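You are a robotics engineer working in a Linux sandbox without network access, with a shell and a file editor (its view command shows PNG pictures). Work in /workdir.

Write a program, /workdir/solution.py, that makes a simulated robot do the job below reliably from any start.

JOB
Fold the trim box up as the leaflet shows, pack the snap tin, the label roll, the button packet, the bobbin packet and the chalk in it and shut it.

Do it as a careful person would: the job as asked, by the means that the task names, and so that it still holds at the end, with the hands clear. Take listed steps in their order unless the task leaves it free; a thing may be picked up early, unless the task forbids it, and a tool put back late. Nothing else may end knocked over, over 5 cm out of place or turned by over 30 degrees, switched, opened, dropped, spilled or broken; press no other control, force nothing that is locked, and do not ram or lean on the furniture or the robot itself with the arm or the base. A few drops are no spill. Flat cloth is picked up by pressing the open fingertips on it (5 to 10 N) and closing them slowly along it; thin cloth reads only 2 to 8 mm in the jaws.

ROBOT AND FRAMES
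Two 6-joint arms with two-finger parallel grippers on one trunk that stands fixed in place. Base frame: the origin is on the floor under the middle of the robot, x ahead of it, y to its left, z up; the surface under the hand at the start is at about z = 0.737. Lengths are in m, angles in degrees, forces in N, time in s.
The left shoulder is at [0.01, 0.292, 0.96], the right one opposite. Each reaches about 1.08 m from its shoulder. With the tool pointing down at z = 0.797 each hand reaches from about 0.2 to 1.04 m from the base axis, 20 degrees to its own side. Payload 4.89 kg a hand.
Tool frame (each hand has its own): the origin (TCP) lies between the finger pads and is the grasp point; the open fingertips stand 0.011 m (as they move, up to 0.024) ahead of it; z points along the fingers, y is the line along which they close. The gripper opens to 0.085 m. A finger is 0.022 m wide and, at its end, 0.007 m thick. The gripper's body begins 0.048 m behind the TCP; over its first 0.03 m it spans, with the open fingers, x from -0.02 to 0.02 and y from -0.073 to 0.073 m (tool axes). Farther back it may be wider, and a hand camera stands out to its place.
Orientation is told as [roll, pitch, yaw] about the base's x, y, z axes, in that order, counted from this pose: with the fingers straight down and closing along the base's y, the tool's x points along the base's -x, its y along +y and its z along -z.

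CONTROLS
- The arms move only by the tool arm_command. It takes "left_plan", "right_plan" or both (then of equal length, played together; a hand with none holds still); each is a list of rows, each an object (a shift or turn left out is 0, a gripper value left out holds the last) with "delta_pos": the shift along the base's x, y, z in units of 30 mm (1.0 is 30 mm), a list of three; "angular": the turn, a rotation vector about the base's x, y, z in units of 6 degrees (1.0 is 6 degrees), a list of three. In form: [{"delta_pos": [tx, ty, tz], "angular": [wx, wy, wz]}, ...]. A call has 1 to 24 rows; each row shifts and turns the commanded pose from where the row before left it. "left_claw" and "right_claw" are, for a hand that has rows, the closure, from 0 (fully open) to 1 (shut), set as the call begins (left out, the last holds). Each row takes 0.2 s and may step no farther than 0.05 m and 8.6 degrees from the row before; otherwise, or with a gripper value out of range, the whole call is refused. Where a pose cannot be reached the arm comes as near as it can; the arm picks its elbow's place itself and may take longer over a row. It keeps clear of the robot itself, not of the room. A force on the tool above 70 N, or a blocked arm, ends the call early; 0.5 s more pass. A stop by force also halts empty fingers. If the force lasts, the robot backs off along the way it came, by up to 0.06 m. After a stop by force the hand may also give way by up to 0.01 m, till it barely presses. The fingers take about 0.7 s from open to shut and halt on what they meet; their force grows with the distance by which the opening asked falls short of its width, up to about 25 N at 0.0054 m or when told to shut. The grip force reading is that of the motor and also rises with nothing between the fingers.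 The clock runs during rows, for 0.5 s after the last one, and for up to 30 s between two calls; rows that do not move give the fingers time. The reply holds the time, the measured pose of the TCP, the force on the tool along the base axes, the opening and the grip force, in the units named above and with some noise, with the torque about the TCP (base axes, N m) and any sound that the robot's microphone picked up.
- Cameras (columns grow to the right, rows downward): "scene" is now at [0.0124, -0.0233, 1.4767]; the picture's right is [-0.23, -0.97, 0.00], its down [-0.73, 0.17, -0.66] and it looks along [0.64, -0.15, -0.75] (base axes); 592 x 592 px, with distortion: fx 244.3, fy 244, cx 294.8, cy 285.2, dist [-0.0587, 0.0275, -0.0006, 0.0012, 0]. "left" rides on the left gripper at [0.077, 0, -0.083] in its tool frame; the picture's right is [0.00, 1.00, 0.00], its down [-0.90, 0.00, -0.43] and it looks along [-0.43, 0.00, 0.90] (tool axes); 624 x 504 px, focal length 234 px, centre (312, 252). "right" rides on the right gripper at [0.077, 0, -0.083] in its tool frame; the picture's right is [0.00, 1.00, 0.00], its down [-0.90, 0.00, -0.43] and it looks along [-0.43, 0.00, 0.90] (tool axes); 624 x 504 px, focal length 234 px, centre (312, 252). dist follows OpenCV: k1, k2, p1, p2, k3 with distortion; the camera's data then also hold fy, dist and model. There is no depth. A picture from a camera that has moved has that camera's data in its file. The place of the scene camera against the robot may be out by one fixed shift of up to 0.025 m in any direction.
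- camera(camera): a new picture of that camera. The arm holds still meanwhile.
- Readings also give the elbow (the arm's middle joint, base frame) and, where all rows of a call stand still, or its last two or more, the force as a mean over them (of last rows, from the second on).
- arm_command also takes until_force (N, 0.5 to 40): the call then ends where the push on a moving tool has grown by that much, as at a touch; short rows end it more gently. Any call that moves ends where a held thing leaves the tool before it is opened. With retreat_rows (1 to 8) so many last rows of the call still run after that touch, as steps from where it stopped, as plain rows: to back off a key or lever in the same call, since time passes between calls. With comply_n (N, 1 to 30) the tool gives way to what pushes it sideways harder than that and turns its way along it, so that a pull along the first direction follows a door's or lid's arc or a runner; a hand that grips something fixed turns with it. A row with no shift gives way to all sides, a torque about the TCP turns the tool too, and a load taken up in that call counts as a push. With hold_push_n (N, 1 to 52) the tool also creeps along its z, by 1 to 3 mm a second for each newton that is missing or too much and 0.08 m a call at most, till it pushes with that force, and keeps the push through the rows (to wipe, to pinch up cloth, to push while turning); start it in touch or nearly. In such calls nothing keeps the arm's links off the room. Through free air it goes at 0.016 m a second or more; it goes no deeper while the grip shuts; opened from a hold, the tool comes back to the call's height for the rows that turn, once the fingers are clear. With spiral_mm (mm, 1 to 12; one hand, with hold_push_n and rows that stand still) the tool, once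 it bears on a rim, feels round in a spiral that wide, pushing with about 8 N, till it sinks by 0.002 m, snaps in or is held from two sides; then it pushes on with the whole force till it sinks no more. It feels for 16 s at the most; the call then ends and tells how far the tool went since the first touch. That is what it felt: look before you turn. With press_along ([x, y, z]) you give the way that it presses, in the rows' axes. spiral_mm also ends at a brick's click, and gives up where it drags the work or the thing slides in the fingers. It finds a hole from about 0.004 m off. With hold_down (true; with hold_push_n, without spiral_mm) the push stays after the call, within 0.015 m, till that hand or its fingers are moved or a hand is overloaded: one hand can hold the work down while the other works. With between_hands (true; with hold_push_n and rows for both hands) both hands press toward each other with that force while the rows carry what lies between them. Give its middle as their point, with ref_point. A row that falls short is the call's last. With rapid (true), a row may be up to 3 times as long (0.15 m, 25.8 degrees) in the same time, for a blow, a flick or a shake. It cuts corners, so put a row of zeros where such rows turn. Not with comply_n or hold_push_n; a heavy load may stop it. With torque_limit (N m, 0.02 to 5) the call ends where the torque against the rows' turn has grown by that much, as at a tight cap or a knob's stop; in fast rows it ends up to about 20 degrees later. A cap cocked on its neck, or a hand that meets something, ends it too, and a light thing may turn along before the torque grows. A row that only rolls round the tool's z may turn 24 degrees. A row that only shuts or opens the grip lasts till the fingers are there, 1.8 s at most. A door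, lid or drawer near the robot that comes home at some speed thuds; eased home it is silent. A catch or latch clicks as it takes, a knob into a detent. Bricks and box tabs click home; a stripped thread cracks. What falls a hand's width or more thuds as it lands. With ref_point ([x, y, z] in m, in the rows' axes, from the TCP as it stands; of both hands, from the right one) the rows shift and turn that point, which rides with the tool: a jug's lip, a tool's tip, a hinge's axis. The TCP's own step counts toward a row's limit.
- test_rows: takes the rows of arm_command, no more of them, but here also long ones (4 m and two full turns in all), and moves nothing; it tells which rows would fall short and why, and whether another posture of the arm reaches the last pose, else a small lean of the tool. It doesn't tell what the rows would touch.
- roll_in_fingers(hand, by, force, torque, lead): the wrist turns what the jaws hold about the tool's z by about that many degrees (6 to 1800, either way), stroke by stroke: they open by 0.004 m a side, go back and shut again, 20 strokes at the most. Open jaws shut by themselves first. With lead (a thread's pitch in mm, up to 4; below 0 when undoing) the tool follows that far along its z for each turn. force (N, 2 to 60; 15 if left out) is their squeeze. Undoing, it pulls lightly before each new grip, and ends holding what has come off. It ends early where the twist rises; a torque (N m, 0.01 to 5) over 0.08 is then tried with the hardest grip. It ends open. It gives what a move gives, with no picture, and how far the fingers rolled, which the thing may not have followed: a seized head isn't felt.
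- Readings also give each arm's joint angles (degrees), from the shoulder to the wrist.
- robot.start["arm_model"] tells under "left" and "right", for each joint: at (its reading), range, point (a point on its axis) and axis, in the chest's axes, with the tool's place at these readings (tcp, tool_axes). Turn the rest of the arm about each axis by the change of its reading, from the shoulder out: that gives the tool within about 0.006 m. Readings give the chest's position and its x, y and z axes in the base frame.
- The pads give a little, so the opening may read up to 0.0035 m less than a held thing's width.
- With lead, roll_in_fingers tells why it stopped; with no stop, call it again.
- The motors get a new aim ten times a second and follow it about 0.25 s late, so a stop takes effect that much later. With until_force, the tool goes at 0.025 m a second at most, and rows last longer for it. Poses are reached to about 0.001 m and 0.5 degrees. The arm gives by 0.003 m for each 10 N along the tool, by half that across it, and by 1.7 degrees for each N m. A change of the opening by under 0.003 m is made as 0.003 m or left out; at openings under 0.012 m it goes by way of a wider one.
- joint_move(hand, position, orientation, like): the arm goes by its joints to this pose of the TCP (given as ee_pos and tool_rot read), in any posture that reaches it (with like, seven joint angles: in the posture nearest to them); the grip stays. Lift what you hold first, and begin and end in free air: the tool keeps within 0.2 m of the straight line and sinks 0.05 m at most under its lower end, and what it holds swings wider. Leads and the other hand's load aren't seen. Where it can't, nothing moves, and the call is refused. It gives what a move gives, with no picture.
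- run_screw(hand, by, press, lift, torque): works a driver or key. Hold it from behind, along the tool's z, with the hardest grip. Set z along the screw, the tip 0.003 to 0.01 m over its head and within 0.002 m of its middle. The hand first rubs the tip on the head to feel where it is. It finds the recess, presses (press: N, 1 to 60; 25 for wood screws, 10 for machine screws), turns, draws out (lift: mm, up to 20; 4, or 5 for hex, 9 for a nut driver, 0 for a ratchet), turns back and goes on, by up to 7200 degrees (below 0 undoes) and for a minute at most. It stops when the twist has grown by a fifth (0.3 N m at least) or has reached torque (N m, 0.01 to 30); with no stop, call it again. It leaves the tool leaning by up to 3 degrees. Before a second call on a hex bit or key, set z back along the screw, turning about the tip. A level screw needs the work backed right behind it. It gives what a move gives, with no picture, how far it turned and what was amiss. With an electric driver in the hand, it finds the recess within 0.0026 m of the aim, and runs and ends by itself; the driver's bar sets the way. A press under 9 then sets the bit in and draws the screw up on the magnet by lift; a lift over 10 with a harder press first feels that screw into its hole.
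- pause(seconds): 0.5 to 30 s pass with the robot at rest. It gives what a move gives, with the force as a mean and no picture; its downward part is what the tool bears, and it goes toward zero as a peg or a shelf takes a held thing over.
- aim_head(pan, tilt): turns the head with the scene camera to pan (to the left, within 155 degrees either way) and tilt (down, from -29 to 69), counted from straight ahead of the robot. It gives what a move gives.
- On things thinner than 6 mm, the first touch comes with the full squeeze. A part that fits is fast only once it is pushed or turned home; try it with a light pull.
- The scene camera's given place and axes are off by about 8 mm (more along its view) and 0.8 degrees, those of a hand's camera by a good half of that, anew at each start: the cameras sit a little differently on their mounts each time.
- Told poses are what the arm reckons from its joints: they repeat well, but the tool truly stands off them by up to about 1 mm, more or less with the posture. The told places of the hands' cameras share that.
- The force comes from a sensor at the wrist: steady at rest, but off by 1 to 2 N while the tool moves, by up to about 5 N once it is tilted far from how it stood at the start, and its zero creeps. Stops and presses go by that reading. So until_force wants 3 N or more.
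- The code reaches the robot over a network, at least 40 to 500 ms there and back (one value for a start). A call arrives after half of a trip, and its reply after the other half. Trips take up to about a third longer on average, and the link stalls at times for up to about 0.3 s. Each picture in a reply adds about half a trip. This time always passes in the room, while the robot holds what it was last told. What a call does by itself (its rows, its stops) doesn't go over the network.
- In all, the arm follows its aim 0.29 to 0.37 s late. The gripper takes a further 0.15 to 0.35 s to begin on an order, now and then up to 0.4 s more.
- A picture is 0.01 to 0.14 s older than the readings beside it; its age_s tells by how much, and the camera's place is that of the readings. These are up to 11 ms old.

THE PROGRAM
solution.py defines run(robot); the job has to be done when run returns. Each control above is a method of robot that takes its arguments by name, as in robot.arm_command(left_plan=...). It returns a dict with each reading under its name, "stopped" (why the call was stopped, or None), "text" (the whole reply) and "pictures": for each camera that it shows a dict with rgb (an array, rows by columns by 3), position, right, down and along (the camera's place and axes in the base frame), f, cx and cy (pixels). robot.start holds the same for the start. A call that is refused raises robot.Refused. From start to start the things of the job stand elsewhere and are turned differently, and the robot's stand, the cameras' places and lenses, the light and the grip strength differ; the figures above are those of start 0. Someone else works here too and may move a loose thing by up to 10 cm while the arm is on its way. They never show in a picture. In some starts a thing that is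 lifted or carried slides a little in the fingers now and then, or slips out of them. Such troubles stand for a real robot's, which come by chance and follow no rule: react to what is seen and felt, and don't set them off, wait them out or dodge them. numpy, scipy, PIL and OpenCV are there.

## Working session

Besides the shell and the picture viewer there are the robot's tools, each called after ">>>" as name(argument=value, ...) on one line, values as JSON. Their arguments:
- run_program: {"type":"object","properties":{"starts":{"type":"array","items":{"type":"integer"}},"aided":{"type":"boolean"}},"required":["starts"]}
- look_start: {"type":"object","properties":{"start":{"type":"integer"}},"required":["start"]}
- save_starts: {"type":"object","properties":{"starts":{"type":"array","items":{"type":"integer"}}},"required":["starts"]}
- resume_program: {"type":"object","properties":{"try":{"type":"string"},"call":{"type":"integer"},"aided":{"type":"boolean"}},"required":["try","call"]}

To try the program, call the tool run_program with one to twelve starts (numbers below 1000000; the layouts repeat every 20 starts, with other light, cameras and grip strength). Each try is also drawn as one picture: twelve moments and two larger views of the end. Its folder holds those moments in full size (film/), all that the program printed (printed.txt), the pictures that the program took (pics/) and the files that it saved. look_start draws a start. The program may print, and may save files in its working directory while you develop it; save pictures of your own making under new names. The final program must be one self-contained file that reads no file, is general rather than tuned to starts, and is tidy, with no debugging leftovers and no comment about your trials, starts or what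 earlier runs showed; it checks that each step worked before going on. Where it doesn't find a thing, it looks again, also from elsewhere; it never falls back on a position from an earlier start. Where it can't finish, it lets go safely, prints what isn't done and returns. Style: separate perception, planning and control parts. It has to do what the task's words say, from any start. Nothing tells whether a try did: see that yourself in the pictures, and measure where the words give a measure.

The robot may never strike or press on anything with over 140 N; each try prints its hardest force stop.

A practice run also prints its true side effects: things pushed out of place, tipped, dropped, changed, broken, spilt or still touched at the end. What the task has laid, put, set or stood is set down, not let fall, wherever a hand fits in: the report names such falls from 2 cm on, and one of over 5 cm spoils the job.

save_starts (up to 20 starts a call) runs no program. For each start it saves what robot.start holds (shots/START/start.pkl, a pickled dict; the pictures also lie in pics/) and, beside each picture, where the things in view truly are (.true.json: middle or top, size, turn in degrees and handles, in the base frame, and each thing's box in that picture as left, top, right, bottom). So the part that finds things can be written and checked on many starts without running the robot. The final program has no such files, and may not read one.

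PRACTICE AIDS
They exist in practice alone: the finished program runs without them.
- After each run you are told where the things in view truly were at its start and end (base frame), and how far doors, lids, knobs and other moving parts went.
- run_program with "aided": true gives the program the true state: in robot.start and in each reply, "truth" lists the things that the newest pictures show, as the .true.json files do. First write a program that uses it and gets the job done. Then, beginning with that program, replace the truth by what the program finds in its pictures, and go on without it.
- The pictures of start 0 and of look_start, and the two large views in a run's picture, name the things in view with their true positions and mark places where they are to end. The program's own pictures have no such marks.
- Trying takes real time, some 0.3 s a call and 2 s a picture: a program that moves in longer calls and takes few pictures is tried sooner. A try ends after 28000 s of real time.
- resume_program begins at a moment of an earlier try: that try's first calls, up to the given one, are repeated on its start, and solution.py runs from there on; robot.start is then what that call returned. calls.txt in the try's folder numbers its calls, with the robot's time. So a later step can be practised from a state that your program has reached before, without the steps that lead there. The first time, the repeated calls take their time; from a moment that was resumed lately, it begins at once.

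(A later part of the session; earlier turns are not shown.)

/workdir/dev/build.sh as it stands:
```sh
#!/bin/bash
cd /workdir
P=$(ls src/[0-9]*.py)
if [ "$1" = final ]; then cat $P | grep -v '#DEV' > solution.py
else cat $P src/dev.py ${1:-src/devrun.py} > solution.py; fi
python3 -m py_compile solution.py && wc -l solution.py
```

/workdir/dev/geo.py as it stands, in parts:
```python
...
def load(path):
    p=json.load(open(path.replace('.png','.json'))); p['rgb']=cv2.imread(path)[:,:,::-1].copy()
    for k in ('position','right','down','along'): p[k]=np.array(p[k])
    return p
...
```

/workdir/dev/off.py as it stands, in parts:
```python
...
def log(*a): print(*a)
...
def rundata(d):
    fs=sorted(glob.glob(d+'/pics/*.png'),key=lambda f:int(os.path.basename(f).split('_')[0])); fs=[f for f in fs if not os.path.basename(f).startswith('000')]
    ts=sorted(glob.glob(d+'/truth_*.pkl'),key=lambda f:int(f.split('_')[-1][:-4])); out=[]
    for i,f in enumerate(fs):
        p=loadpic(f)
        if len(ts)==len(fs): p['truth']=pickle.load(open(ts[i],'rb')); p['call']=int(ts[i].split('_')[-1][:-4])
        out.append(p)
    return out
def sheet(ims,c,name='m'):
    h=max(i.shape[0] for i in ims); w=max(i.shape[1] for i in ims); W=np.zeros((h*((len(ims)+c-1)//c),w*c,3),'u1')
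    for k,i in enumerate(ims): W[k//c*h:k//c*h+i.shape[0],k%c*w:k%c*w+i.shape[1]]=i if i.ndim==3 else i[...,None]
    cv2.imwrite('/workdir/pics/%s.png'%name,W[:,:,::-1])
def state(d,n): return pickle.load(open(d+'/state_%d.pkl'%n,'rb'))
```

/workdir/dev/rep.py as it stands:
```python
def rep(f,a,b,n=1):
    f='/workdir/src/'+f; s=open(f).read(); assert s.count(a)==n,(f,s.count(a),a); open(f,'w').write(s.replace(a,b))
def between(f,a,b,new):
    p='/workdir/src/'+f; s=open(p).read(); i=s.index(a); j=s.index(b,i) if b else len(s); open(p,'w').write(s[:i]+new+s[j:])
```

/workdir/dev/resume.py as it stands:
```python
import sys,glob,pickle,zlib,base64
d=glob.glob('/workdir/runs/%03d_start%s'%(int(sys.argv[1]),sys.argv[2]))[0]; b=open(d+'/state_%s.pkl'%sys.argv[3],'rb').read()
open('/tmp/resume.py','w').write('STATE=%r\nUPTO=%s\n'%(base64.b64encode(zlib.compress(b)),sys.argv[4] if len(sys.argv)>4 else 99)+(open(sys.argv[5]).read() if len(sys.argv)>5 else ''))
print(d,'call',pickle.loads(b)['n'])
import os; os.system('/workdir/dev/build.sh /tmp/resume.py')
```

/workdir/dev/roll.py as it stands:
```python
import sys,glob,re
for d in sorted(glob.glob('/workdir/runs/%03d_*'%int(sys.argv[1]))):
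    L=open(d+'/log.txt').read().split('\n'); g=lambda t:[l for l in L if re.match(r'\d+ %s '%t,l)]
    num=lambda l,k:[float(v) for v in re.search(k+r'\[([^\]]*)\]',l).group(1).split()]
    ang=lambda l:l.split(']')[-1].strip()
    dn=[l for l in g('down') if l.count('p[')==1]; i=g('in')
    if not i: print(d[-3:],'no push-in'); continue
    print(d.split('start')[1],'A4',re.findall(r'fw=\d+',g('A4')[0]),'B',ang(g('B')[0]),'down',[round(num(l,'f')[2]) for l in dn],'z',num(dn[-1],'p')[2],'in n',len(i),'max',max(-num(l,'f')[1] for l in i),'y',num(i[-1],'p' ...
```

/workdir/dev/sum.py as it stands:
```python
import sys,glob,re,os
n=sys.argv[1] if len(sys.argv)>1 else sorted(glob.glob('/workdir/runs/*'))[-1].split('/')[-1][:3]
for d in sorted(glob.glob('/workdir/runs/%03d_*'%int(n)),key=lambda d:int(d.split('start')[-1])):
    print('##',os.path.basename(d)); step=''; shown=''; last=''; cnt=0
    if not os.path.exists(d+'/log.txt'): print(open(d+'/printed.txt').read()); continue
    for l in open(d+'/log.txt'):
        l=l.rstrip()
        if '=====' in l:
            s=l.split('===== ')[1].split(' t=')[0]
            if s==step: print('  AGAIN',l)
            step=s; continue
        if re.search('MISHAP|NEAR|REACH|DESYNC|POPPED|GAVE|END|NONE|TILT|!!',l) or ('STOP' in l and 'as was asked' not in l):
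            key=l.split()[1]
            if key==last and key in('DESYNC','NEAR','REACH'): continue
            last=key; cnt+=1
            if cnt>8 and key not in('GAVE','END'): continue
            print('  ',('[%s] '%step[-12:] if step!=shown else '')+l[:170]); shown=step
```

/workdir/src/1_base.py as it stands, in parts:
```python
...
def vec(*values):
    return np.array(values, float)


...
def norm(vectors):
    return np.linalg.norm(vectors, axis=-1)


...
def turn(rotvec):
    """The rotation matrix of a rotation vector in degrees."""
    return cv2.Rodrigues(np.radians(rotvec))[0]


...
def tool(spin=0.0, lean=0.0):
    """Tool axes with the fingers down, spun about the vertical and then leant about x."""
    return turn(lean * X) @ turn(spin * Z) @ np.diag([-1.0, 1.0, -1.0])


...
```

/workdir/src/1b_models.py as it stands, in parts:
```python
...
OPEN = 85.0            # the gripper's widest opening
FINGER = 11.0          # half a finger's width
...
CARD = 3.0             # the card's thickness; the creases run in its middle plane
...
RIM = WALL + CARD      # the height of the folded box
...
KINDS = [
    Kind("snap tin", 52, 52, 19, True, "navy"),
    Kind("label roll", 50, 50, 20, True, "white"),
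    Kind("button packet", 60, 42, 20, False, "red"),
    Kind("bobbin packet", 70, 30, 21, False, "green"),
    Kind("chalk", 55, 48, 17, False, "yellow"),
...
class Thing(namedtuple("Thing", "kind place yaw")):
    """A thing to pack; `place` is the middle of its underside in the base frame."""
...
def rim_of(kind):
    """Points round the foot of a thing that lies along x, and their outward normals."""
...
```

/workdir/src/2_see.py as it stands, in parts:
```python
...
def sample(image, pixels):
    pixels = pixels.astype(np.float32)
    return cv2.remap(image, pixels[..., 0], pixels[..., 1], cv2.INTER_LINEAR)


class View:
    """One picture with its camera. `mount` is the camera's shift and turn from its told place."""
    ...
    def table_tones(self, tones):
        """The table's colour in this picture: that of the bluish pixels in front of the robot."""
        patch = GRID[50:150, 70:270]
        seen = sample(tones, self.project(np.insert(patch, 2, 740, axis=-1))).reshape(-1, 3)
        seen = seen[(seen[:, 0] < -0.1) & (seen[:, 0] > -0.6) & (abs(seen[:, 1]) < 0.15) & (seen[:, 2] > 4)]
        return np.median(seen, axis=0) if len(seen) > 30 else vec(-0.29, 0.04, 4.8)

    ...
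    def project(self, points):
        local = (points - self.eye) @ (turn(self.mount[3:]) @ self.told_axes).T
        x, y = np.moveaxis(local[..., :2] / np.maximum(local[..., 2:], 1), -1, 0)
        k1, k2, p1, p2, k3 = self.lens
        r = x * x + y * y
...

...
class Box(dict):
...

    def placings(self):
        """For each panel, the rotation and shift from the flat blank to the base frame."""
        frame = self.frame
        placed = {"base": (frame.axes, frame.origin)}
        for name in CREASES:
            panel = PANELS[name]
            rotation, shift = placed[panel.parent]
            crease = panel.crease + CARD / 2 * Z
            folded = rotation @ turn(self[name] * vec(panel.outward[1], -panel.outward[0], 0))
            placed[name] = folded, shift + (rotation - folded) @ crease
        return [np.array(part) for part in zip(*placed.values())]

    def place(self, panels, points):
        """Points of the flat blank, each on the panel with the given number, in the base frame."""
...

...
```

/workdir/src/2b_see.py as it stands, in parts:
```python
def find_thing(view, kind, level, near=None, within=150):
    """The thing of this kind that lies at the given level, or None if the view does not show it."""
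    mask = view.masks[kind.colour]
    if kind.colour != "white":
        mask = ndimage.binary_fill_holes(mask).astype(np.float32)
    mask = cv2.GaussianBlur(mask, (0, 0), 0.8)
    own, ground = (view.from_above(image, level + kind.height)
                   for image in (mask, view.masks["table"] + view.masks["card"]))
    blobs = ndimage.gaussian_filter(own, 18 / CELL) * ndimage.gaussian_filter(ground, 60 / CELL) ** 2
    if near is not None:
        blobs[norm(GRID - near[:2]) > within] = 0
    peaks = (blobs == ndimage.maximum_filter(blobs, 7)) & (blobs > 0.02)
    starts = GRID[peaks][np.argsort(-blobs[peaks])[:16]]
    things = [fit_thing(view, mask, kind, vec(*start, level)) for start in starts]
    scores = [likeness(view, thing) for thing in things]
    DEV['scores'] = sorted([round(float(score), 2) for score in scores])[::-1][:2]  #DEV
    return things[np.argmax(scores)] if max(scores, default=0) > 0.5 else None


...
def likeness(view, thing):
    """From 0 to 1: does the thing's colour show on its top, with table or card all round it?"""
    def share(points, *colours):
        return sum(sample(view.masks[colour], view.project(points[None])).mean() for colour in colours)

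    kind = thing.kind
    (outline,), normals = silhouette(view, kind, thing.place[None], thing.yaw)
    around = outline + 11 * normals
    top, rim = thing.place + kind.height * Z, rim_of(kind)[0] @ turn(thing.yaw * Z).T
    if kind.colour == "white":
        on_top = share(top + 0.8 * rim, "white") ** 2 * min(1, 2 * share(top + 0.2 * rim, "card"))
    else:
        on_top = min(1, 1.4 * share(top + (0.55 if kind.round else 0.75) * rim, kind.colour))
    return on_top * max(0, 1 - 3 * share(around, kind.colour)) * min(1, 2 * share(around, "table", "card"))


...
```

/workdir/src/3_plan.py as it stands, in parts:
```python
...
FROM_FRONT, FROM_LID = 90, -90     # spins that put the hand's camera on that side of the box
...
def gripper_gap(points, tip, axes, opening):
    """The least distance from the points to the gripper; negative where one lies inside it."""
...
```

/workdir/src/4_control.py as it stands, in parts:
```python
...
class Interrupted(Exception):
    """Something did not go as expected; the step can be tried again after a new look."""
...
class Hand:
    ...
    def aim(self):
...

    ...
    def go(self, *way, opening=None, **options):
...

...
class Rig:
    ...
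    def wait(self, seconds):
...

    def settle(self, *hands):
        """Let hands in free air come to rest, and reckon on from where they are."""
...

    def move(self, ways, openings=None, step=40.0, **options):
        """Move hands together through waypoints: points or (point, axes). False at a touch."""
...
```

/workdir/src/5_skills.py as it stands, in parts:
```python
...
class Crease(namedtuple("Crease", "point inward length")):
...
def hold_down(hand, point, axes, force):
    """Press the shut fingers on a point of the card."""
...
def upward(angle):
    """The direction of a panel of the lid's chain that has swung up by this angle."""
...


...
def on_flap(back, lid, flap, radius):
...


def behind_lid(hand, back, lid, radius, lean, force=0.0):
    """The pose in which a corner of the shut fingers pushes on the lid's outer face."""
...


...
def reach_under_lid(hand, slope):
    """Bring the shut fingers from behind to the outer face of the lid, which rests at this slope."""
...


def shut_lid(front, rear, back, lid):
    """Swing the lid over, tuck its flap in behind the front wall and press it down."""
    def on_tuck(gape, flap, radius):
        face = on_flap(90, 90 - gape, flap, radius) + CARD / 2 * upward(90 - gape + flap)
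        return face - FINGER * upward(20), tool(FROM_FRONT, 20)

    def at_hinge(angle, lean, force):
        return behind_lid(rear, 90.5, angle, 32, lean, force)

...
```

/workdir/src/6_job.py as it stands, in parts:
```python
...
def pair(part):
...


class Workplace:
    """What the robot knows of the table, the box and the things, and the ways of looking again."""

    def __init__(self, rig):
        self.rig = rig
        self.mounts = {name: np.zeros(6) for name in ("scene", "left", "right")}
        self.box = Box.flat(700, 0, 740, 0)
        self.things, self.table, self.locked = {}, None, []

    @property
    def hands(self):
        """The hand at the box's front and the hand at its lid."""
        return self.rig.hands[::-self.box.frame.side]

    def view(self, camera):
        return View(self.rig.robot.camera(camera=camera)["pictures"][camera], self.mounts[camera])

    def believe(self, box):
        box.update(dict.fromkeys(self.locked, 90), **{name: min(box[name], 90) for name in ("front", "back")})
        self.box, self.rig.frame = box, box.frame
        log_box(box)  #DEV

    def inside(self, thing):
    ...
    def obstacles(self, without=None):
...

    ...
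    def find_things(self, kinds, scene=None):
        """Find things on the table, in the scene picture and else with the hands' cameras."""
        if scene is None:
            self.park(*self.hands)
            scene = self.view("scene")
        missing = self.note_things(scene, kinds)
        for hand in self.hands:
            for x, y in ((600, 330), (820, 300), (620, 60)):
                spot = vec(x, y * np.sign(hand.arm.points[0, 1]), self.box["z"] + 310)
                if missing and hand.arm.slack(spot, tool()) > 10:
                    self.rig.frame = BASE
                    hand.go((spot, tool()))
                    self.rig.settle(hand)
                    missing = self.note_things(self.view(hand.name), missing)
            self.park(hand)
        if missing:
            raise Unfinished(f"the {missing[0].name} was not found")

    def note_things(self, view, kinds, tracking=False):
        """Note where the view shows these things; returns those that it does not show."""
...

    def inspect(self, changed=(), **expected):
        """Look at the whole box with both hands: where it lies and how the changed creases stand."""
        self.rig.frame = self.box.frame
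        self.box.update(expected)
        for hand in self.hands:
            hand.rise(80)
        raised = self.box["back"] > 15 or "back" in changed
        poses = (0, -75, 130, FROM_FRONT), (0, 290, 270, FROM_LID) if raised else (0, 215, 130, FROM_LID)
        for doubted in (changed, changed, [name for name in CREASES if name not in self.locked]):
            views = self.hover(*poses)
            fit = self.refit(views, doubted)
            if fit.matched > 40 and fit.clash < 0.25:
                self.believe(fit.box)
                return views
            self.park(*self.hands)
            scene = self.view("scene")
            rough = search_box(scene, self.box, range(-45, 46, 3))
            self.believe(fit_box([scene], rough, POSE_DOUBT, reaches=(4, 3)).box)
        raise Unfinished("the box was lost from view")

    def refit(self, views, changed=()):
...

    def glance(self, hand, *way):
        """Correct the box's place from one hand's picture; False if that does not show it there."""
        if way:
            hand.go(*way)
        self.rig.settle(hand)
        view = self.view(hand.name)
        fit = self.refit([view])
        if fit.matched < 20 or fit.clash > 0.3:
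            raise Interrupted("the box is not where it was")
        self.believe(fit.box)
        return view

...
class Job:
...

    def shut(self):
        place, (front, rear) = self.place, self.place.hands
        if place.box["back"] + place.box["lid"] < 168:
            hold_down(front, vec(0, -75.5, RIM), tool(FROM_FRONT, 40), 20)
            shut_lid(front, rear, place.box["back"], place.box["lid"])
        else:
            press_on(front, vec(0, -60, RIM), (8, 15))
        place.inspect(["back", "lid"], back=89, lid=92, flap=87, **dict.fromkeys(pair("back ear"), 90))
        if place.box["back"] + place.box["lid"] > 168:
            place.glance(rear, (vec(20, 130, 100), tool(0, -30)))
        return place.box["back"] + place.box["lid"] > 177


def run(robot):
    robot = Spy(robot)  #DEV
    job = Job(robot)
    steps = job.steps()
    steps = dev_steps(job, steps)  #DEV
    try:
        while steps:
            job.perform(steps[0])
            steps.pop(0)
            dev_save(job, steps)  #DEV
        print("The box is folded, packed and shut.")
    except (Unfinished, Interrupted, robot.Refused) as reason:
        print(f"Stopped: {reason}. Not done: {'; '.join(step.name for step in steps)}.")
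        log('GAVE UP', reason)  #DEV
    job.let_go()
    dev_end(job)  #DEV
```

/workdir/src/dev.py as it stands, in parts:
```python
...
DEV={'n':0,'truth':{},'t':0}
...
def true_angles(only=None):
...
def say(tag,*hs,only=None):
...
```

```bash
cd /workdir; python3 dev/roll.py 55; python3 dev/sum.py 55 | grep -v END | cut -c1-150; sed -n '/===== fold up the lid.s flap/,/===== pack/p' runs/055_start141/log.txt | cut -c1-150; sed -n '/===== shut/,$p' runs/055_start141/log.txt | cut -c1-170 | head -48
```

```text
140 A4 ['fw=82'] B iw=10 wt=83 fw=88 rfe=94 lfe=94 down [-9, -11, -13, -7] z 31.0 in n 10 max 23.3 y -67.9 click 1 
141 A4 ['fw=82'] B iw=11 wt=85 fw=84 rfe=94 lfe=92 down [-7, -8, -14, -8] z 32.3 in n 10 max 25.9 y -68.0 click 1 
142 A4 ['fw=82'] B iw=10 wt=85 fw=85 lfe=91 rfe=94 down [-7, -8, -13, -8] z 31.4 in n 8 max 22.2 y -67.0 click 1 
143 A4 ['fw=80'] B iw=11 wt=85 fw=84 rfe=92 lfe=90 down [-8, -9, -15, -7] z 31.8 in n 9 max 27.1 y -67.2 click 1 
144 A4 ['fw=81'] B iw=10 wt=83 fw=86 rfe=94 lfe=93 down [-9, -13, -15, -8] z 31.7 in n 10 max 29.0 y -66.7 click 1 
145 A4 ['fw=82'] B iw=10 wt=81 fw=89 rfe=98 lfe=96 down [-12, -16, -14, -7] z 31.3 in n 10 max 25.8 y -67.2 click 1 
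146 A4 ['fw=80'] B iw=10 wt=85 fw=84 lfe=92 rfe=95 down [-8, -8, -15, -8] z 32.2 in n 10 max 28.4 y -67.1 click 1 
147 A4 ['fw=83'] B iw=10 wt=86 fw=84 lfe=93 rfe=92 down [-8, -9, -12, -7] z 31.0 in n 9 max 29.4 y -66.9 click 1 
148 A4 ['fw=82'] B iw=10 wt=85 fw=84 rfe=94 lfe=93 down [-8, -8, -15, -9] z 33.2 in n 9 max 28.4 y -67.2 click 1 
149 A4 ['fw=82'] B iw=11 wt=84 fw=85 rfe=95 lfe=93 down [-8, -9, -14, -9] z 31.9 in n 9 max 26.4 y -66.6 click 1 
150 A4 ['fw=83'] B iw=10 wt=84 fw=87 lfe=93 rfe=94 down [-9, -10, -14, -8] z 31.4 in n 10 max 31.3 y -67.9 click 1 
151 A4 ['fw=82'] B iw=10 wt=84 fw=86 rfe=93 lfe=93 down [-9, -11, -12, -7] z 31.7 in n 10 max 24.1 y -67.4 click 1 
## 055_start140
   [k the things] 358 MISHAP the snap tin is not in the fingers
## 055_start141
   [k the things] 373 MISHAP the button packet is not in the fingers
  AGAIN 465 ===== shut the lid t=954
  AGAIN 490 ===== shut the lid t=1011
  AGAIN 515 ===== shut the lid t=1069
  AGAIN 540 ===== shut the lid t=1126
  AGAIN 565 ===== shut the lid t=1183
   [shut the lid] 590 GAVE UP the step did not work in several tries
## 055_start142
## 055_start143
   [k the things] 372   things label :NONE
   372 MISHAP the label roll is not where it was set down
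## 055_start144
   [k the things] 333 MISHAP the snap tin is not in the fingers
## 055_start145
   [d the things] 65 MISHAP the chalk is not in the fingers
## 055_start146
## 055_start147
## 055_start148
## 055_start149
   [k the things] 366 MISHAP the label roll is not in the fingers
   372   things label :NONE
   372 MISHAP the label roll is not where it was
   375   things label :NONE
   381   things label :NONE
   381 MISHAP the label roll is not where it was
   384   things label :NONE
   390   things label :NONE
   420 GAVE UP the label roll could not be packed
## 055_start150
  AGAIN 489 ===== shut the lid t=875
## 055_start151
276 ===== fold up the lid's flap t=546
279 hold r p[  0.3 170.2   7.2] f[ -1.8  -1.7 -41.4] 
280    sync left [-1.5  0.1  1.5] [-0.2  0.1 -0.2]
281   fit 102 0.00
281   box 747 1 0.0 err[-1.5 -0.4  0.1 -0.3] 
284   edge -0.2 floor -0.2 [  0.4 -13.9  -2. ]
294 retouch [  0.  296.6   0. ] l p[  0.4 293.    3.2] f[  1.2 -12.9  -3.1] 
295 stage2 l p[  0.3 278.8  26.3] f[-0.3 -4.7  0.5] 
297 over l p[  1.2 242.9  44.4] f[-0.  -2.1 -3.1] 
303   fit 268 0.00
303   box 748 1 0.2 err[-0.3  0.7  0.1  0.2]  flap=61/59
304 ===== raise the back wall t=596
306 hold r p[-0.5 -0.1  7.3] f[ -0.7  -1.1 -27.3] 
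308   fit 156 0.00
308   box 748 -0 0.2 err[-0.7 -0.8  0.1 -0.1] 
311 pinch w3.1 l p[ -0.3 305.   17.9] f[-0.6 -2.  -0.7] 
313 lifted w3.1 l p[ -1.3 139.9 214.6] f[-4.9 -1.8  1.7] 
322   fit 348 0.00
322   box 748 1 0.4 err[ 0.3  0.4  0.1 -0.1]  back=28/? flap=59/55
324 hold r p[ 0.1 -0.7  7.2] f[ -0.7   0.6 -27.2] 
327 raised l p[ -0.3  77.5 166.6] f[-0.8 -0.6 -0.6] 
334   fit 277 0.00
334   box 748 1 0.5 err[ 0.6  1.1  0.1 -0. ]  back=41/? nw=97/? fbe=84/85
335 ===== pack the things t=670
438 ===== shut the lid t=893
440 hold r p[  0.1 -75.9  57. ] f[ -1.2  -1.3 -15.9] 
445 push r p[  0.1 -75.8  56.9] f[ -0.8  -0.9 -15.7] l p[-1.  88.5 73.1] f[-1.6 -3.5 -0.6] 
446 push r p[  0.1 -75.9  56.9] f[ -1.3  -1.8 -15.5] l p[-0.7 78.6 70.5] f[-0.7 -4.6 -1.2] 
447 push r p[  0.1 -75.8  56.9] f[ -1.   -1.7 -15.4] l p[-0.7 70.7 64. ] f[-0.5 -3.9 -2.9] 
449 push l p[-0.2 67.4 59.8] f[-0.1 -0.3 -4.5] 
451 tuck r p[  0.1 -76.6  92.6] f[ 1.1 -0.6  0.8] l p[-0.5 67.4 58.6] f[-0.7 -1.1 -2.4] 
452 down r p[  0.7 -80.7  79.7] f[ 0.2 -1.4  0.1] l p[-0.9 66.1 54.8] f[-2.5  0.8 -4.5] 
453 down r p[  0.3 -83.3  65.7] f[ 0.3 -1.4 -0.2] l p[-0.9 66.  53.9] f[ 0.4  0.5 -8.9] 
454 down r p[  0.9 -84.4  56.5] f[ 1.  -0.5 -3.6] l p[-0.9 65.5 52.9] f[ -1.4   0.7 -11. ] 
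455 shut l p[-0.9 65.5 53.1] f[ -1.4   0.4 -11.5]  lf=37 bw=87 l=89
456 shut r p[ -0.1 -60.7  69. ] f[-0.4 -0.4  0. ] l p[-0.9 65.3 53.1] f[ -1.    0.1 -12.2]  lf=40 bw=87 l=88
458 shut r p[ -0.1 -61.1  53. ] f[ 2.   0.4 -8.4] l p[-1.5 65.5 55.5] f[-0.8  0.8 -0.5]  bw=87 l=92
465   fit 256 0.18
465   box 747 1 0.5 err[-0.1  0.5  0.1  0.1]  back=73/? lid=80/68 flap=87/21 nbe=90/? fbe=90/?
465 ===== shut the lid t=954
467 hold r p[  0.1 -75.5  60.6] f[  2.2   0.2 -23.8] 
470 push r p[  0.2 -76.1  60.1] f[  1.4  -0.6 -23.7] l p[-1.9 67.8 59.2] f[-1.4 -0.3 -0.6] 
471 push r p[  0.2 -76.1  60.1] f[  1.1  -1.1 -23.5] l p[-1.8 69.3 61.8] f[-0.4  0.7 -0.3] 
472 push r p[  0.2 -76.1  60.1] f[  1.4  -0.6 -23.6] l p[-1.9 70.  63. ] f[-0.4  0.2 -0.5] 
474 push l p[-1.2 67.6 58.8] f[-1.2 -0.1 -2.1] 
476 tuck r p[  0.6 -76.5  92.5] f[ 0.5 -0.4  0.7] l p[-1.3 67.4 58.3] f[-0.9 -0.4 -0.7] 
477 down r p[  0.6 -80.   79.4] f[ 0.5 -1.4  0.1] l p[-1.3 65.8 54.9] f[-2.5 -0.6 -4. ] 
478 down r p[ -0.1 -82.4  65.6] f[ 0.5 -0.3 -0.3] l p[-1.6 65.2 53.1] f[ 0.1  0.2 -7.8] 
479 down r p[  0.4 -83.4  54.8] f[ 1.5 -0.8  0.3] l p[-1.6 65.1 52.9] f[-1.6 -0.1 -9.9] 
480 shut l p[-1.6 65.2 53. ] f[ -1.7  -0.6 -10. ]  lf=24 bw=87 l=90
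481 shut r p[ -0.2 -59.8  68.8] f[ 0.8 -0.9 -0.2] l p[-1.6 65.  52.9] f[  1.1  -0.9 -10.6]  bw=87 lf=24 l=90
483 shut r p[  0.  -60.   52.7] f[ 1.6  0.8 -7.2] l p[-2.4 65.3 56.3] f[-1.   0.2 -0.4]  bw=87 l=92
490   fit 222 0.21
490   box 747 2 0.3 err[-0.   1.   0.1  0.3]  back=64/? lid=90/68
490 ===== shut the lid t=1011
492 hold r p[ -0.  -76.   60.6] f[  1.6  -1.9 -23.2] 
495 push r p[  0.1 -76.5  60.2] f[  1.4  -1.9 -21.6] l p[-0.8 68.5 59.7] f[-1.1  0.8 -0.8] 
496 push r p[  0.1 -76.6  60.2] f[  1.6   0.5 -22.4] l p[-0.3 70.3 60.9] f[-1.  -0.3 -0.7] 
497 push r p[  0.1 -76.5  60.2] f[  0.8  -0.5 -21.7] l p[ 0.2 71.  62.7] f[-0.2  0.1  0.1] 
499 push l p[ 0.3 68.1 58.5] f[-0.3  0.  -2.9] 
501 tuck r p[ -0.3 -77.   92.7] f[ 0.7 -0.2  0.1] l p[ 0.3 68.4 57.7] f[-0.8  0.2 -0.6] 
502 down r p[  0.2 -80.9  79.6] f[ 1.2 -0.6  0.1] l p[-0.7 66.7 54.5] f[-0.2 -0.5 -5.1] 
503 down r p[ -0.3 -83.8  66.4] f[ 0.5 -1.2  0.1] l p[-0.4 66.6 53.2] f[ 0.7  0.1 -7.8] 
504 down r p[  0.  -84.7  55.3] f[-0.5 -1.6  1.2] l p[-0.4 66.6 53.1] f[  2.1  -0.8 -12.7] 
505 shut l p[-0.3 66.6 53.1] f[  1.7  -0.9 -12.7]  lf=25 bw=87 l=90
506 shut r p[ -0.6 -60.9  69.2] f[0.3 0.3 0. ] l p[-0.2 66.1 53.1] f[  2.4  -0.4 -12.7]  bw=88 lf=25 l=90
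508 shut r p[ -0.1 -60.9  52.6] f[ 2.4  0.3 -7.3] l p[-0.  67.1 56.9] f[-0.6  0.6 -0.1]  bw=87 l=92
515   fit 251 0.18
515   box 747 2 0.1 err[-0.3  1.1  0.1  0.1]  back=73/? lid=81/68
515 ===== shut the lid t=1069
517 hold r p[  0.2 -75.4  60.7] f[  1.6  -0.2 -24.2] 
520 push r p[  0.3 -75.8  59.9] f[  0.7  -0.9 -22.2] l p[-1.2 67.8 59.2] f[-1.2  0.  -0.7] 
```

```bash
cd /workdir && for s in 140 142 143 145 147 150 151; do echo "# $s"; sed -n '/===== shut/,$p' runs/055_start$s/log.txt | grep -E "tuck|down|box|fit|shut l" | cut -c1-130; done
```

```text
# 140
453 tuck r p[  0.4 -77.   93.4] f[0.4 2.6 0.9] l p[-0.5 69.2 61.1] f[ 0.2 -4.3 -5.7] 
454 down r p[  0.4 -81.2  79.4] f[-0.5  1.9  0.7] l p[-0.7 67.3 58.6] f[  0.3  -3.8 -11.4] 
455 down r p[  0.5 -83.6  65.7] f[-0.2  1.9  1.1] l p[-0.7 66.2 55.8] f[  0.7  -3.4 -11.7] 
456 down r p[  0.5 -84.7  54.7] f[0.6 1.1 0.9] l p[-0.5 65.6 54.2] f[  0.7  -2.5 -12.2] 
457 shut l p[-0.5 65.6 54.1] f[  0.5  -1.9 -12.5]  lf=96 bw=90 l=79
467   fit 279 0.00
467   box 654 -99 -1.7 err[ 0.1  1.2 -0.2  0.1]  back=87/? lid=89/93 flap=87/87 nbe=90/? fbe=90/?
470   fit 281 0.00
470   box 655 -98 -1.9 err[ 0.8  2.  -0.2  0.1]  back=90/87
# 142
416 tuck r p[  0.3 -77.8  93.2] f[ 0.4  5.6 -0.5] l p[-0.3 69.  60.5] f[ 1.8 -4.6 -5.1] 
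417 down r p[  0.3 -81.8  79.3] f[-0.2  3.9 -0.5] l p[-0.4 67.7 58. ] f[  0.6  -3.9 -10.1] 
418 down r p[  0.4 -84.1  65.3] f[-0.2  5.1 -0.2] l p[-0.5 67.4 55.4] f[  1.5  -4.8 -11.3] 
419 down r p[  0.3 -85.3  55.4] f[0.6 4.2 0.2] l p[-0.5 66.9 53.8] f[  1.   -4.3 -13.1] 
420 shut l p[-0.2 66.  53.9] f[  1.   -2.5 -13.1]  lf=95 bw=90 l=81
430   fit 259 0.00
430   box 602 -102 -2.1 err[-1.4  0.5  0.1 -0.1]  back=88/? lid=92/93 flap=87/87 nbe=90/? fbe=90/?
433   fit 218 0.00
433   box 603 -102 -2.2 err[-0.1  0.5  0.1 -0.2]  back=89/87
# 143
440 tuck r p[ -0.1 -78.1  93.1] f[ 1.   6.2 -1.2] l p[-0.  69.2 61. ] f[ 0.  -6.  -3.4] 
441 down r p[ -0.2 -81.7  78.9] f[-0.4  6.1 -0.2] l p[-0.1 67.4 58. ] f[-1.1 -6.1 -8.8] 
442 down r p[ -0.2 -84.5  65.3] f[-0.2  5.  -0.2] l p[-0.1 66.6 55.4] f[-1.1 -4.9 -9.1] 
443 down r p[  0.  -85.3  54.6] f[ 0.5  5.8 -0.3] l p[-0.  66.5 54. ] f[ -0.7  -5.  -10.5] 
444 shut l p[-0.2 65.6 54.1] f[ -0.5  -2.6 -10.6]  lf=92 bw=88 l=85
454   fit 222 0.00
454   box 687 49 -0.1 err[-0.7  0.2  0.   0. ]  back=87/? lid=92/93 flap=87/87 nbe=90/? fbe=90/?
457   fit 297 0.00
457   box 689 50 -0.6 err[ 1.4  1.1  0.  -0.3]  back=88/88 fbe=90/89
# 145
455 tuck r p[ -0.8 -77.9  92.8] f[ 1.5  4.3 -1. ] l p[-0.  68.4 61.3] f[ 0.6 -4.5 -4.4] 
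456 down r p[ -0.9 -81.6  78.7] f[-0.4  3.6 -0.9] l p[-0.2 66.2 59. ] f[ 0.6 -3.8 -8.7] 
457 down r p[ -0.7 -84.1  65. ] f[ 0.7  3.5 -0.8] l p[-0.1 65.8 56.2] f[ 0.2 -3.6 -8.3] 
458 down r p[ -0.9 -85.2  53.8] f[-0.6  2.6 -0.9] l p[-0.3 65.5 54. ] f[ 0.9 -4.  -9.4] 
459 shut l p[-0.3 65.3 53.9] f[ 0.9 -3.2 -9.1]  lf=96 bw=90 l=80
469   fit 272 0.00
469   box 651 98 -0.2 err[-0.2  0.1  0.4  0.1]  back=88/88 lid=92/93 flap=87/87 nbe=90/? fbe=90/?
472   fit 218 0.00
472   box 652 99 -0.4 err[ 1.2  0.3  0.4 -0.1]  nbe=90/89 fbe=90/89
# 147
442 tuck l p[  0.6 -79.   93.3] f[-1.   6.6 -1.3] r p[-0.1 68.7 60.2] f[ 1.6 -5.4 -4.6] 
443 down l p[  0.5 -82.4  78.9] f[-0.1  5.8 -0.1] r p[ 0.2 67.4 57.5] f[ 1.2 -6.2 -9.2] 
444 down l p[  0.4 -85.   65.3] f[-0.5  5.2  0.1] r p[-0.  66.3 54.8] f[ 1.6 -4.  -9.8] 
445 down l p[  0.4 -85.6  54.8] f[-1.1  5.8 -0.2] r p[ 0.  66.3 53.7] f[  2.1  -5.2 -11.6] 
447 shut l p[  0.3 -59.9  68.4] f[-0.4 -0.1 -0.2] r p[ 0.1 65.2 53.6] f[  0.6  -2.1 -11.2]  lf=92 bw=88 l=86
449 shut l p[  0.5 -59.9  49. ] f[ 0.1 -0.1 -0.7] r p[ 0.9 64.2 55.8] f[0.5 0.3 0.2]  lf=86 bw=87 l=93
456   fit 255 0.03
456   box 657 100 -171.7 err[-0.5 -0.2 -0.1 -0.2]  back=88/? lid=92/93 flap=87/86 nbe=90/? fbe=90/?
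459   fit 223 0.00
459   box 659 101 -171.4 err[ 1.5  0.3 -0.1  0.3]  back=87/87 nbe=90/89 fbe=90/89
# 150
472 tuck l p[  0.2 -77.4  92.2] f[ 1.6  4.2 -1.2] r p[ 0.4 68.8 61.6] f[ 2.2 -4.1 -4.7] 
473 down l p[ -0.1 -81.1  79.5] f[-0.1  4.1 -1.3] r p[ 0.4 67.  59.1] f[  1.8  -5.2 -10.4] 
474 down l p[ -0.  -83.3  65.5] f[ 1.8  3.4 -0.8] r p[ 0.3 66.2 56.3] f[  1.9  -3.5 -11.7] 
475 down l p[ -0.4 -84.6  53.7] f[ 1.6  3.9 -0.9] r p[ 0.2 65.8 54.1] f[  2.3  -4.5 -12.5] 
477 shut l p[ -0.2 -60.3  69.1] f[-0.7  0.3 -1.7] r p[ 0.5 66.  52.9] f[ 0.9 -2.9 -9.3]  lf=93 bw=89 l=84
479 shut l p[ -0.2 -59.9  49.4] f[ 0.1 -0.2 -1. ] r p[ 0.9 66.6 56.7] f[ 0.8 -1.3  0.7]  lf=87 bw=88 l=93
486   fit 258 0.05
486   box 629 77 184.5 err[ 0.  -0.8  0.1  0.2]  back=90/? lid=83/93 flap=87/86 nbe=90/? fbe=90/?
489   fit 314 0.00
489   box 630 78 184.4 err[0.5 0.1 0.1 0.1]  back=90/87 lid=87/93 fbe=90/89
498   fit 301 0.01
498   box 629 77 184.4 err[-0.1 -0.7  0.1  0. ]  lid=88/95 flap=87/85
501   fit 320 0.00
501   box 630 78 184.4 err[0.6 0.2 0.1 0.1] 
# 151
429 tuck r p[  0.1 -75.6  92.4] f[-0.2  5.4 -0.3] l p[-0.6 68.8 61.4] f[ 0.7 -2.4 -4.9] 
430 down r p[  0.1 -79.7  78.2] f[-0.4  4.2 -0.1] l p[-0.6 67.  58.7] f[ -0.1  -2.  -11.3] 
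431 down r p[ -0.2 -82.2  65. ] f[-1.2  4.3 -0.3] l p[-0.7 66.2 56.2] f[ -0.2  -1.4 -12.1] 
432 down r p[ -0.5 -83.1  53.5] f[-0.7  4.3  0.2] l p[-0.7 66.  54. ] f[  0.1  -2.8 -12.3] 
433 shut l p[-0.5 65.6 53.2] f[ -0.8  -1.1 -10.2]  lf=94 bw=89 l=81
443   fit 239 0.01
443   box 631 73 1.5 err[1.1 1.2 0.7 0.3]  back=88/? lid=92/94 flap=87/86 nbe=90/? fbe=90/?
446   fit 206 0.00
446   box 631 73 1.1 err[1.5 0.6 0.7 0.2]  back=89/87 nbe=90/89 fbe=90/89
```

```bash
cd /workdir && sed -n '/pack label/,$p' runs/055_start149/log.txt | head -14 | cut -c1-150; sed -n '/pack label/,$p' runs/055_start143/log.txt | head -14 | cut -c1-150; cat > /tmp/t.py <<'E'
exec(open('/workdir/dev/off.py').read())
ims=[]
for s,c in ((149,372),(149,375),(143,372),(150,489)):
    d='/workdir/runs/055_start%d'%s; S=state(d,8); p=[p for p in rundata(d) if p['call']==c][0]; print(p['path'])
    v=View(p,S['mounts'][p['cam']]); ims.append(p['rgb'])
    if s!=150:
        T=p['truth']['label roll']; c=np.array(T['centre'])*1000-10*Z; k=KINDS[1]
        print(find_thing(v,k,c[2],c),DEV['scores'],likeness(v,Thing(k,c,0)))
        r,g,b=np.log(cv2.GaussianBlur(v.rgb,(0,0),.7)+8).transpose(2,0,1); t=np.stack([r-b,g-(r+b)/2,(r+g+b)/3],-1); tt=v.table_tones(t)
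        for f in(.8,.2): print(f,np.percentile(sample(t-tt,v.project((c+20*Z+f*rim_of(k)[0])[None]))[0],(10,50,90),axis=0).T*100,tt*100)
sheet(ims,2)
E
python3 /tmp/t.py
```

```text
357 pack label roll left 42.0
362   things label :0,-0,0
365 gripped w43.7 l p[649.8 433.7 743.6] f[1.2 0.2 0.2] 
366 MISHAP the label roll is not in the fingers
369   things label :1,-2,0
369 pack label roll left 10.3105890165134
372   things label :NONE
372 MISHAP the label roll is not where it was
375   things label :NONE
378   things label :3,-2,0
378 pack label roll left 9.3105890165134
381   things label :NONE
381 MISHAP the label roll is not where it was
384   things label :NONE
359 pack label roll left 73.46141366953054
362   things label :2,1,0
365 gripped w49.1 l p[894.5 499.3 754.4] f[-0.6  0.6  0.3] 
365   route [206. 451.  70.] [206. 451.  70.] [205. 451.  70.] [205.  22.  70.] [-55.  22.  70.]
368    STOP stopped in row 14 (left hand): the force on the tool changed by as much as was asked; the commanded pose now l [-0.9 -0.2 -0.9]
368   set down [ 1.1 -0.7 -0.8] [-0.9 -0.2 -0.9] 49.099999999999994
372   things label :NONE
372 MISHAP the label roll is not where it was set down
375   things label :4,2,0
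375 pack button packet right 93.88018542990878
380   things button:0,0,0
383 gripped w41.1 r p[ 738.4 -270.5  754. ] f[-1.   0.7  0. ] 
383   route [  53. -320.   70.] [-36. -39.  70.]
385    STOP stopped in row 14 (right hand): the force on the tool changed by as much as was asked; the commanded pose now  [-0.5  0.  -0.6]
/workdir/runs/055_start149/pics/421_left.png
None [0.0, 0.0] 0.0
0.8 [[28.2 28.7 29.3]
 [-3.4 -3.1 -2.5]
 [37.8 41.4 43.9]] [-26.6   2.4 504.1]
0.2 [[26.4 38.6 42.3]
 [-5.9 -5.5 -4.9]
 [17.  32.8 48.1]] [-26.6   2.4 504.1]
/workdir/runs/055_start149/pics/424_left.png
None [0.15, 0.0] 0.28886718
0.8 [[28.2 28.8 29.1]
 [-3.4 -3.  -2.6]
 [39.2 41.5 44.1]] [-26.5   2.4 506.2]
0.2 [[33.6 45.  47.3]
 [-6.3 -4.7 -4.1]
 [12.  25.4 29.9]] [-26.5   2.4 506.2]
/workdir/runs/055_start143/pics/423_left.png
None [0.44, 0.07] 0.7515625
0.8 [[ 32.3  34.4  35.9]
 [ -2.6  -2.1  -1.6]
 [-12.3  14.   35.5]] [-37.    4.8 464.9]
0.2 [[ 72.9  75.   77.9]
 [  0.7   1.6   2.1]
 [-34.6 -23.7 -12.2]] [-37.    4.8 464.9]
/workdir/runs/055_start150/pics/543_right.png
```

View /workdir/pics/m.png

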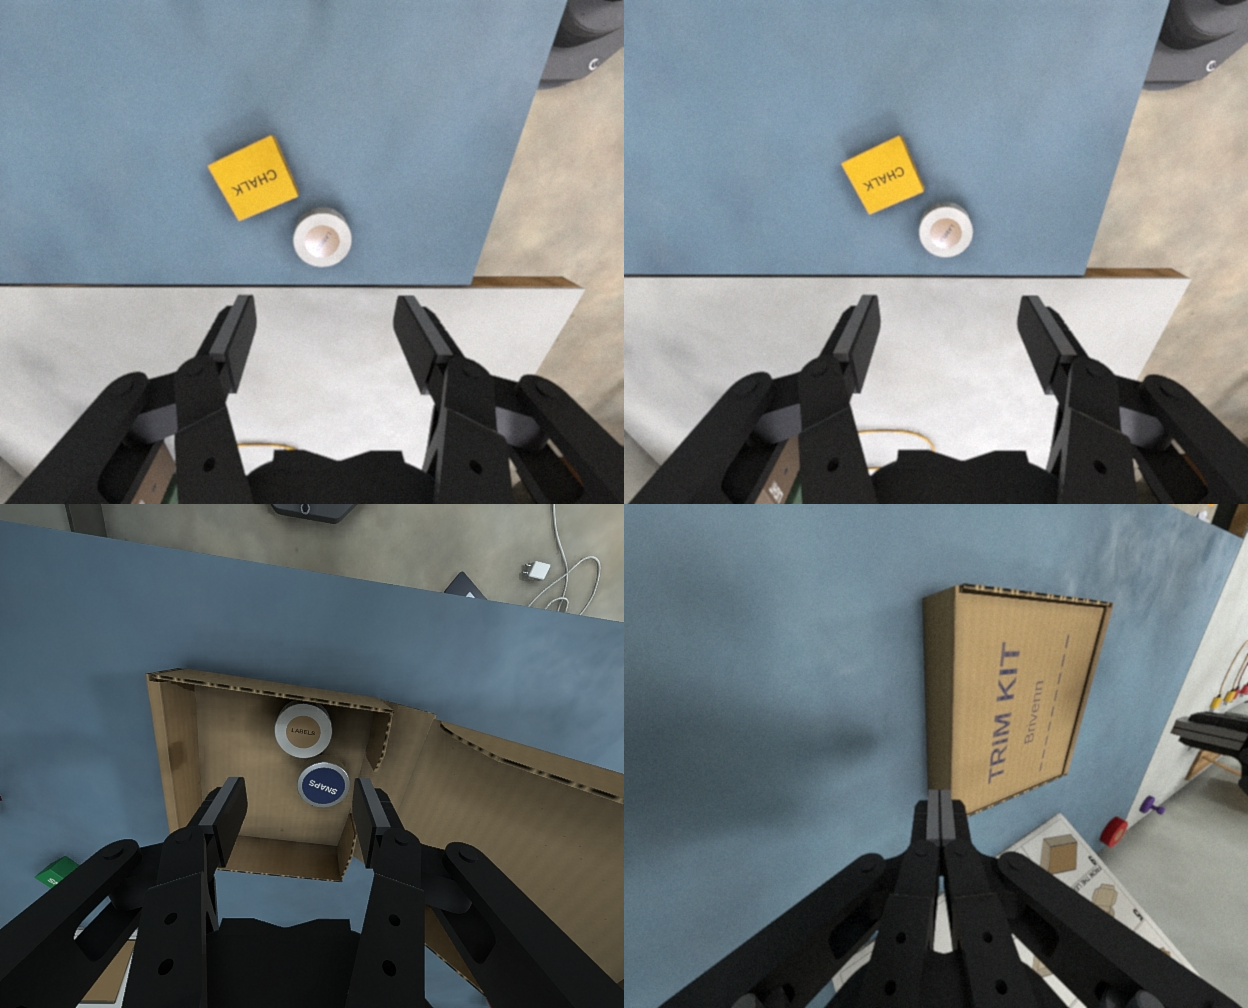

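```bash
cd /workdir && cat > /tmp/e.py <<'E'
exec(open('/workdir/dev/rep.py').read())
rep('2b_see.py','''share(top + 0.8 * rim, "white") ** 2 * min(1, 2 * share(top + 0.2 * rim, "card"))''','''share(top + 0.8 * rim, "white") ** 2 * min(1, 0.65 + share(top + 0.2 * rim, "card"))''')
rep('2b_see.py','''    DEV['scores'] = sorted([round(float(score), 2) for score in scores])[::-1][:2]  #DEV''','''    DEV['scores'] = list(zip(scores, things))  #DEV''')
E
python3 /tmp/e.py; cat > dev/thingstat.py <<'E'
exec(open('/workdir/dev/off.py').read())
import re
R=[]
for d in sorted(glob.glob('/workdir/runs/0[4-9]*')):
    if int(d.split('/')[-1][:3])<44 or not glob.glob(d+'/truth_*') or not glob.glob(d+'/state_*') or not open(d+'/log.txt').read().startswith('0 '): continue
    S=pickle.load(open(sorted(glob.glob(d+'/state_*.pkl'))[0],'rb')); P={p.get('call'):p for p in rundata(d)}; L=open(d+'/log.txt').read()
    for c,l in re.findall(r'(\d+)   things (.*)',L):
        p=P.get(int(c))
        if p is None: continue
        v=View(p,S['mounts'][p['cam']])
        for k in KINDS:
            if k.name[:6]+':' not in l or k.name not in p['truth']: continue
            t=np.array(p['truth'][k.name]['centre'])*1000-k.height/2*Z
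            find_thing(v,k,t[2],*([] if p['cam']=='scene' else [t]))
            good=max([(s,norm(g.place-t)) for s,g in DEV['scores'] if norm(g.place-t)<15],default=(0,99)); bad=max([s for s,g in DEV['scores'] if norm(g.place-t)>=15],default=0)
            R.append((p['cam']=='scene',k.name,good[0],good[1],bad,p['path'][14:]))
for sc in (False,True):
  for k in KINDS:
    r=[x for x in R if x[0]==sc and x[1]==k.name]
    print('scene' if sc else 'hand',k.name,len(r),'low',['%.2f'%x[2] for x in sorted(r,key=lambda x:x[2])[:5]],min(r,key=lambda x:x[2])[5],'err',['%.1f'%x[3] for x in sorted(r,key=lambda x:-x[3])[:3]],'bad',['%.2f'%x[4] for x in sorted(r,key=lambda x:-x[4])[:3]])
E
time python3 dev/thingstat.py
```

```text
hand snap tin 87 low ['1.00', '1.00', '1.00', '1.00', '1.00'] 055_start151/pics/385_right.png err ['2.5', '2.5', '2.5'] bad ['0.00', '0.00', '0.00']
hand label roll 113 low ['0.44', '0.58', '0.65', '0.65', '0.65'] 055_start143/pics/423_left.png err ['4.2', '4.0', '3.8'] bad ['0.16', '0.15', '0.14']
hand button packet 106 low ['0.99', '1.00', '1.00', '1.00', '1.00'] 055_start141/pics/426_right.png err ['3.5', '3.0', '3.0'] bad ['0.00', '0.00', '0.00']
hand bobbin packet 87 low ['1.00', '1.00', '1.00', '1.00', '1.00'] 044_start1/pics/400_right.png err ['3.0', '2.7', '2.5'] bad ['0.00', '0.00', '0.00']
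hand chalk 113 low ['1.00', '1.00', '1.00', '1.00', '1.00'] 044_start1/pics/042_left.png err ['4.5', '3.8', '3.5'] bad ['0.00', '0.00', '0.00']
scene snap tin 38 low ['1.00', '1.00', '1.00', '1.00', '1.00'] 044_start1/pics/038_scene.png err ['8.1', '7.8', '6.7'] bad ['0.00', '0.00', '0.00']
scene label roll 43 low ['0.65', '0.72', '0.73', '0.73', '0.74'] 044_start2/pics/038_scene.png err ['5.6', '5.5', '5.5'] bad ['0.32', '0.29', '0.27']
scene button packet 38 low ['1.00', '1.00', '1.00', '1.00', '1.00'] 044_start1/pics/038_scene.png err ['5.5', '4.6', '4.6'] bad ['0.49', '0.48', '0.47']
scene bobbin packet 38 low ['1.00', '1.00', '1.00', '1.00', '1.00'] 044_start1/pics/038_scene.png err ['5.2', '4.7', '4.7'] bad ['0.00', '0.00', '0.00']
scene chalk 38 low ['1.00', '1.00', '1.00', '1.00', '1.00'] 044_start1/pics/038_scene.png err ['4.5', '4.3', '4.3'] bad ['0.00', '0.00', '0.00']
real	0m53.521s
user	0m49.565s
sys	0m0.772s
```

```bash
cd /workdir && cat > /tmp/e.py <<'E'
exec(open('/workdir/dev/rep.py').read())
rep('2b_see.py','''if max(scores, default=0) > 0.5 else None''','''if max(scores, default=0) > (0.57 if near is None else 0.3) else None''')
rep('6_job.py','''        self.rig.settle(hand)
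        if place.note_things(place.view(hand.name), [kind], tracking=True):
            raise Interrupted(f"the {kind.name} is not where it was")
        thing = place.things[kind]
''','''        place.follow(hand, kind)
        thing = place.things[kind]
''')
rep('6_job.py','''        self.rig.settle(hand)
        view = self.place.view(hand.name)
        if self.place.note_things(view, [kind], tracking=True):
            raise Interrupted(f"the {kind.name} is not where it was set down")
        return view
''','''        return self.place.follow(hand, kind)
''')
rep('6_job.py','''    def inspect(self, changed=(), **expected):''','''    def follow(self, hand, kind):
        """See a thing below the hand, which swings its camera round if glare or a shadow hides it."""
        tip, axes = hand.aim, hand.axes
        for spin in (0, 45, -45):
            spun = axes @ turn(spin * Z)
            if spin and gripper_gap(self.obstacles(), tip, spun, OPEN) > 7:
                hand.go((tip, spun))
            self.rig.settle(hand)
            view = self.view(hand.name)
            if not self.note_things(view, [kind], tracking=True):
                return view
        raise Interrupted(f"the {kind.name} is not where it was")

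    def inspect(self, changed=(), **expected):''')
rep('6_job.py','''    def glance(self, hand, *way):
        """Correct the box's place from one hand's picture; False if that does not show it there."""
        if way:
            hand.go(*way)
        self.rig.settle(hand)
        view = self.view(hand.name)
        fit = self.refit([view])''','''    def glance(self, hand, *way, changed=()):
        """Correct what is believed of the box from one hand's picture, taken at the end of the way."""
        if way:
            hand.go(*way)
        self.rig.settle(hand)
        view = self.view(hand.name)
        fit = self.refit([view], changed)''')
between('5_skills.py','def shut_lid(',None,'''def at_hinge(hand, angle, force, lean=10):
    """The pose that pushes the lid over to this angle, close to its crease on the upright back wall."""
    return behind_lid(hand, 90.5, angle, 32, lean, force)


def swing_lid(hand, back, lid):
    """Push the back wall upright and the lid more than half way over the box."""
    if back + lid < 70:
        reach_under_lid(hand, back + lid)
        hand.go(behind_lid(hand, 60, 0, 125, 45), behind_lid(hand, 78, 2, 125, 40), step=15)
    else:
        hand.go((vec(0, 260, 200), tool(FROM_LID, -40)), vec(0, 190, 75))
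    hand.go(behind_lid(hand, 80, min(lid, 55) + 2, 32, 40), step=15)
    hand.go(*[at_hinge(hand, max(angle, min(lid, 55)), 8, lean) for angle, lean in ((10, 35), (34, 22), (55, 12))],
            step=5)
    say('push', hand, only='')  #DEV


def tuck_flap(front, rear, gape, pushed):
    """Bend the flap in and guide it down behind the front wall; the lid gapes so far when pushed so far."""
    def before_flap(opening, flap, radius):
        face = on_flap(90, 90 - opening, flap, radius) + CARD / 2 * upward(90 - opening + flap)
        return face - FINGER * upward(20), tool(FROM_FRONT, 20)

    front.go(before_flap(gape + 5, 15, 32), before_flap(gape + 1, 45, 30), step=15)
    front.go(before_flap(gape, 65, 28), before_flap(gape, 85, 24), before_flap(gape, 108, 20), step=3)
    say('tuck', front, rear, only='')  #DEV
    for opening in (19, 14, 10):
        front.rig.move({front: [before_flap(opening, 106, 20)], rear: [at_hinge(rear, pushed + gape - opening, 12)]},
                       step=4)
        say('down', front, rear, only='')  #DEV
    front.go(front.aim - 25 * Y, step=6)
    say('shut', rear, only='bw l lf')  #DEV


def press_lid(front, rear):
    """Press the lid level with the rim, and give its crease time to set."""
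    front.go(vec(*front.aim[:2], 90), (vec(0, -60, 90), tool(FROM_FRONT)), vec(0, -60, 68), step=20)
    front.go(vec(0, -60, RIM + 5), step=4)
    front.rig.move({front: [vec(0, -60, RIM - 2.5)], rear: [rear.tip + 4 * Z]}, step=3)
    say('shut', front, rear, only='bw l lf')  #DEV
    front.rig.wait(10)

''')
between('6_job.py','    def shut(self):','def run(','''    def shut(self):
        place, (front, rear) = self.place, self.place.hands
        if place.box.gape > 12:
            if place.box["lid"] < 50:
                hold_down(front, vec(0, -75.5, RIM), tool(FROM_FRONT, 40), 20)
            swing_lid(rear, place.box["back"], place.box["lid"])
            front.go(front.aim + 16 * Z, front.aim + 18 * Z, front.aim + vec(0, -70, 25), step=20)
            self.tuck_in()
        press_lid(front, rear)
        place.inspect(["back", "lid", "flap"], back=88, lid=92, flap=87)
        if place.box.gape < 12:
            # The rim hides a shut lid from this side, so the fit starts from one that would show.
            place.box.update(back=88, lid=84)
            place.glance(rear, (vec(-50, 20, 90), tool()), changed=["lid"])
        return place.box.gape < 3

    def tuck_in(self):
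        """Push the lid on till it is seen to gape just enough for the flap to swing in, and tuck that in."""
        place, (front, rear), pushed = self.place, self.place.hands, 63
        for _ in range(4):
            rear.go(at_hinge(rear, pushed, 6), step=4)
            place.box.update(back=90, lid=65, **dict.fromkeys(pair("back ear"), 90))
            place.glance(front, (vec(0, -140, 150), tool(FROM_FRONT, 20)), changed=["lid", "flap"])
            log('gape', place.box.gape, true_angles('bw l lf'))  #DEV
            if 21 < place.box.gape < 29:
                return tuck_flap(front, rear, place.box.gape, pushed)
            pushed += np.clip(place.box.gape - 25, -8, 8)
        raise Interrupted("the lid does not follow the hand")


''')
rep('2_see.py','''    def placings(self):''','''    @property
    def gape(self):
        """The angle by which the lid stands open."""
        return 180 - self["back"] - self["lid"]

    def placings(self):''')
E
python3 /tmp/e.py; python3 dev/resume.py 55 141 9
```

```text
2004 solution.py
/workdir/runs/055_start141 call 438
```

```bash
cd /workdir && cat > /tmp/e.py <<'E'
exec(open('/workdir/dev/rep.py').read())
rep('6_job.py','''place.glance(rear, (vec(-50, 20, 90), tool()), changed=["lid"])''','''place.glance(front, (vec(-50, 10, 90), tool()), changed=["lid"])''')
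E
python3 /tmp/e.py; python3 dev/resume.py 55 141 9
```

```text
2004 solution.py
/workdir/runs/055_start141 call 438
```

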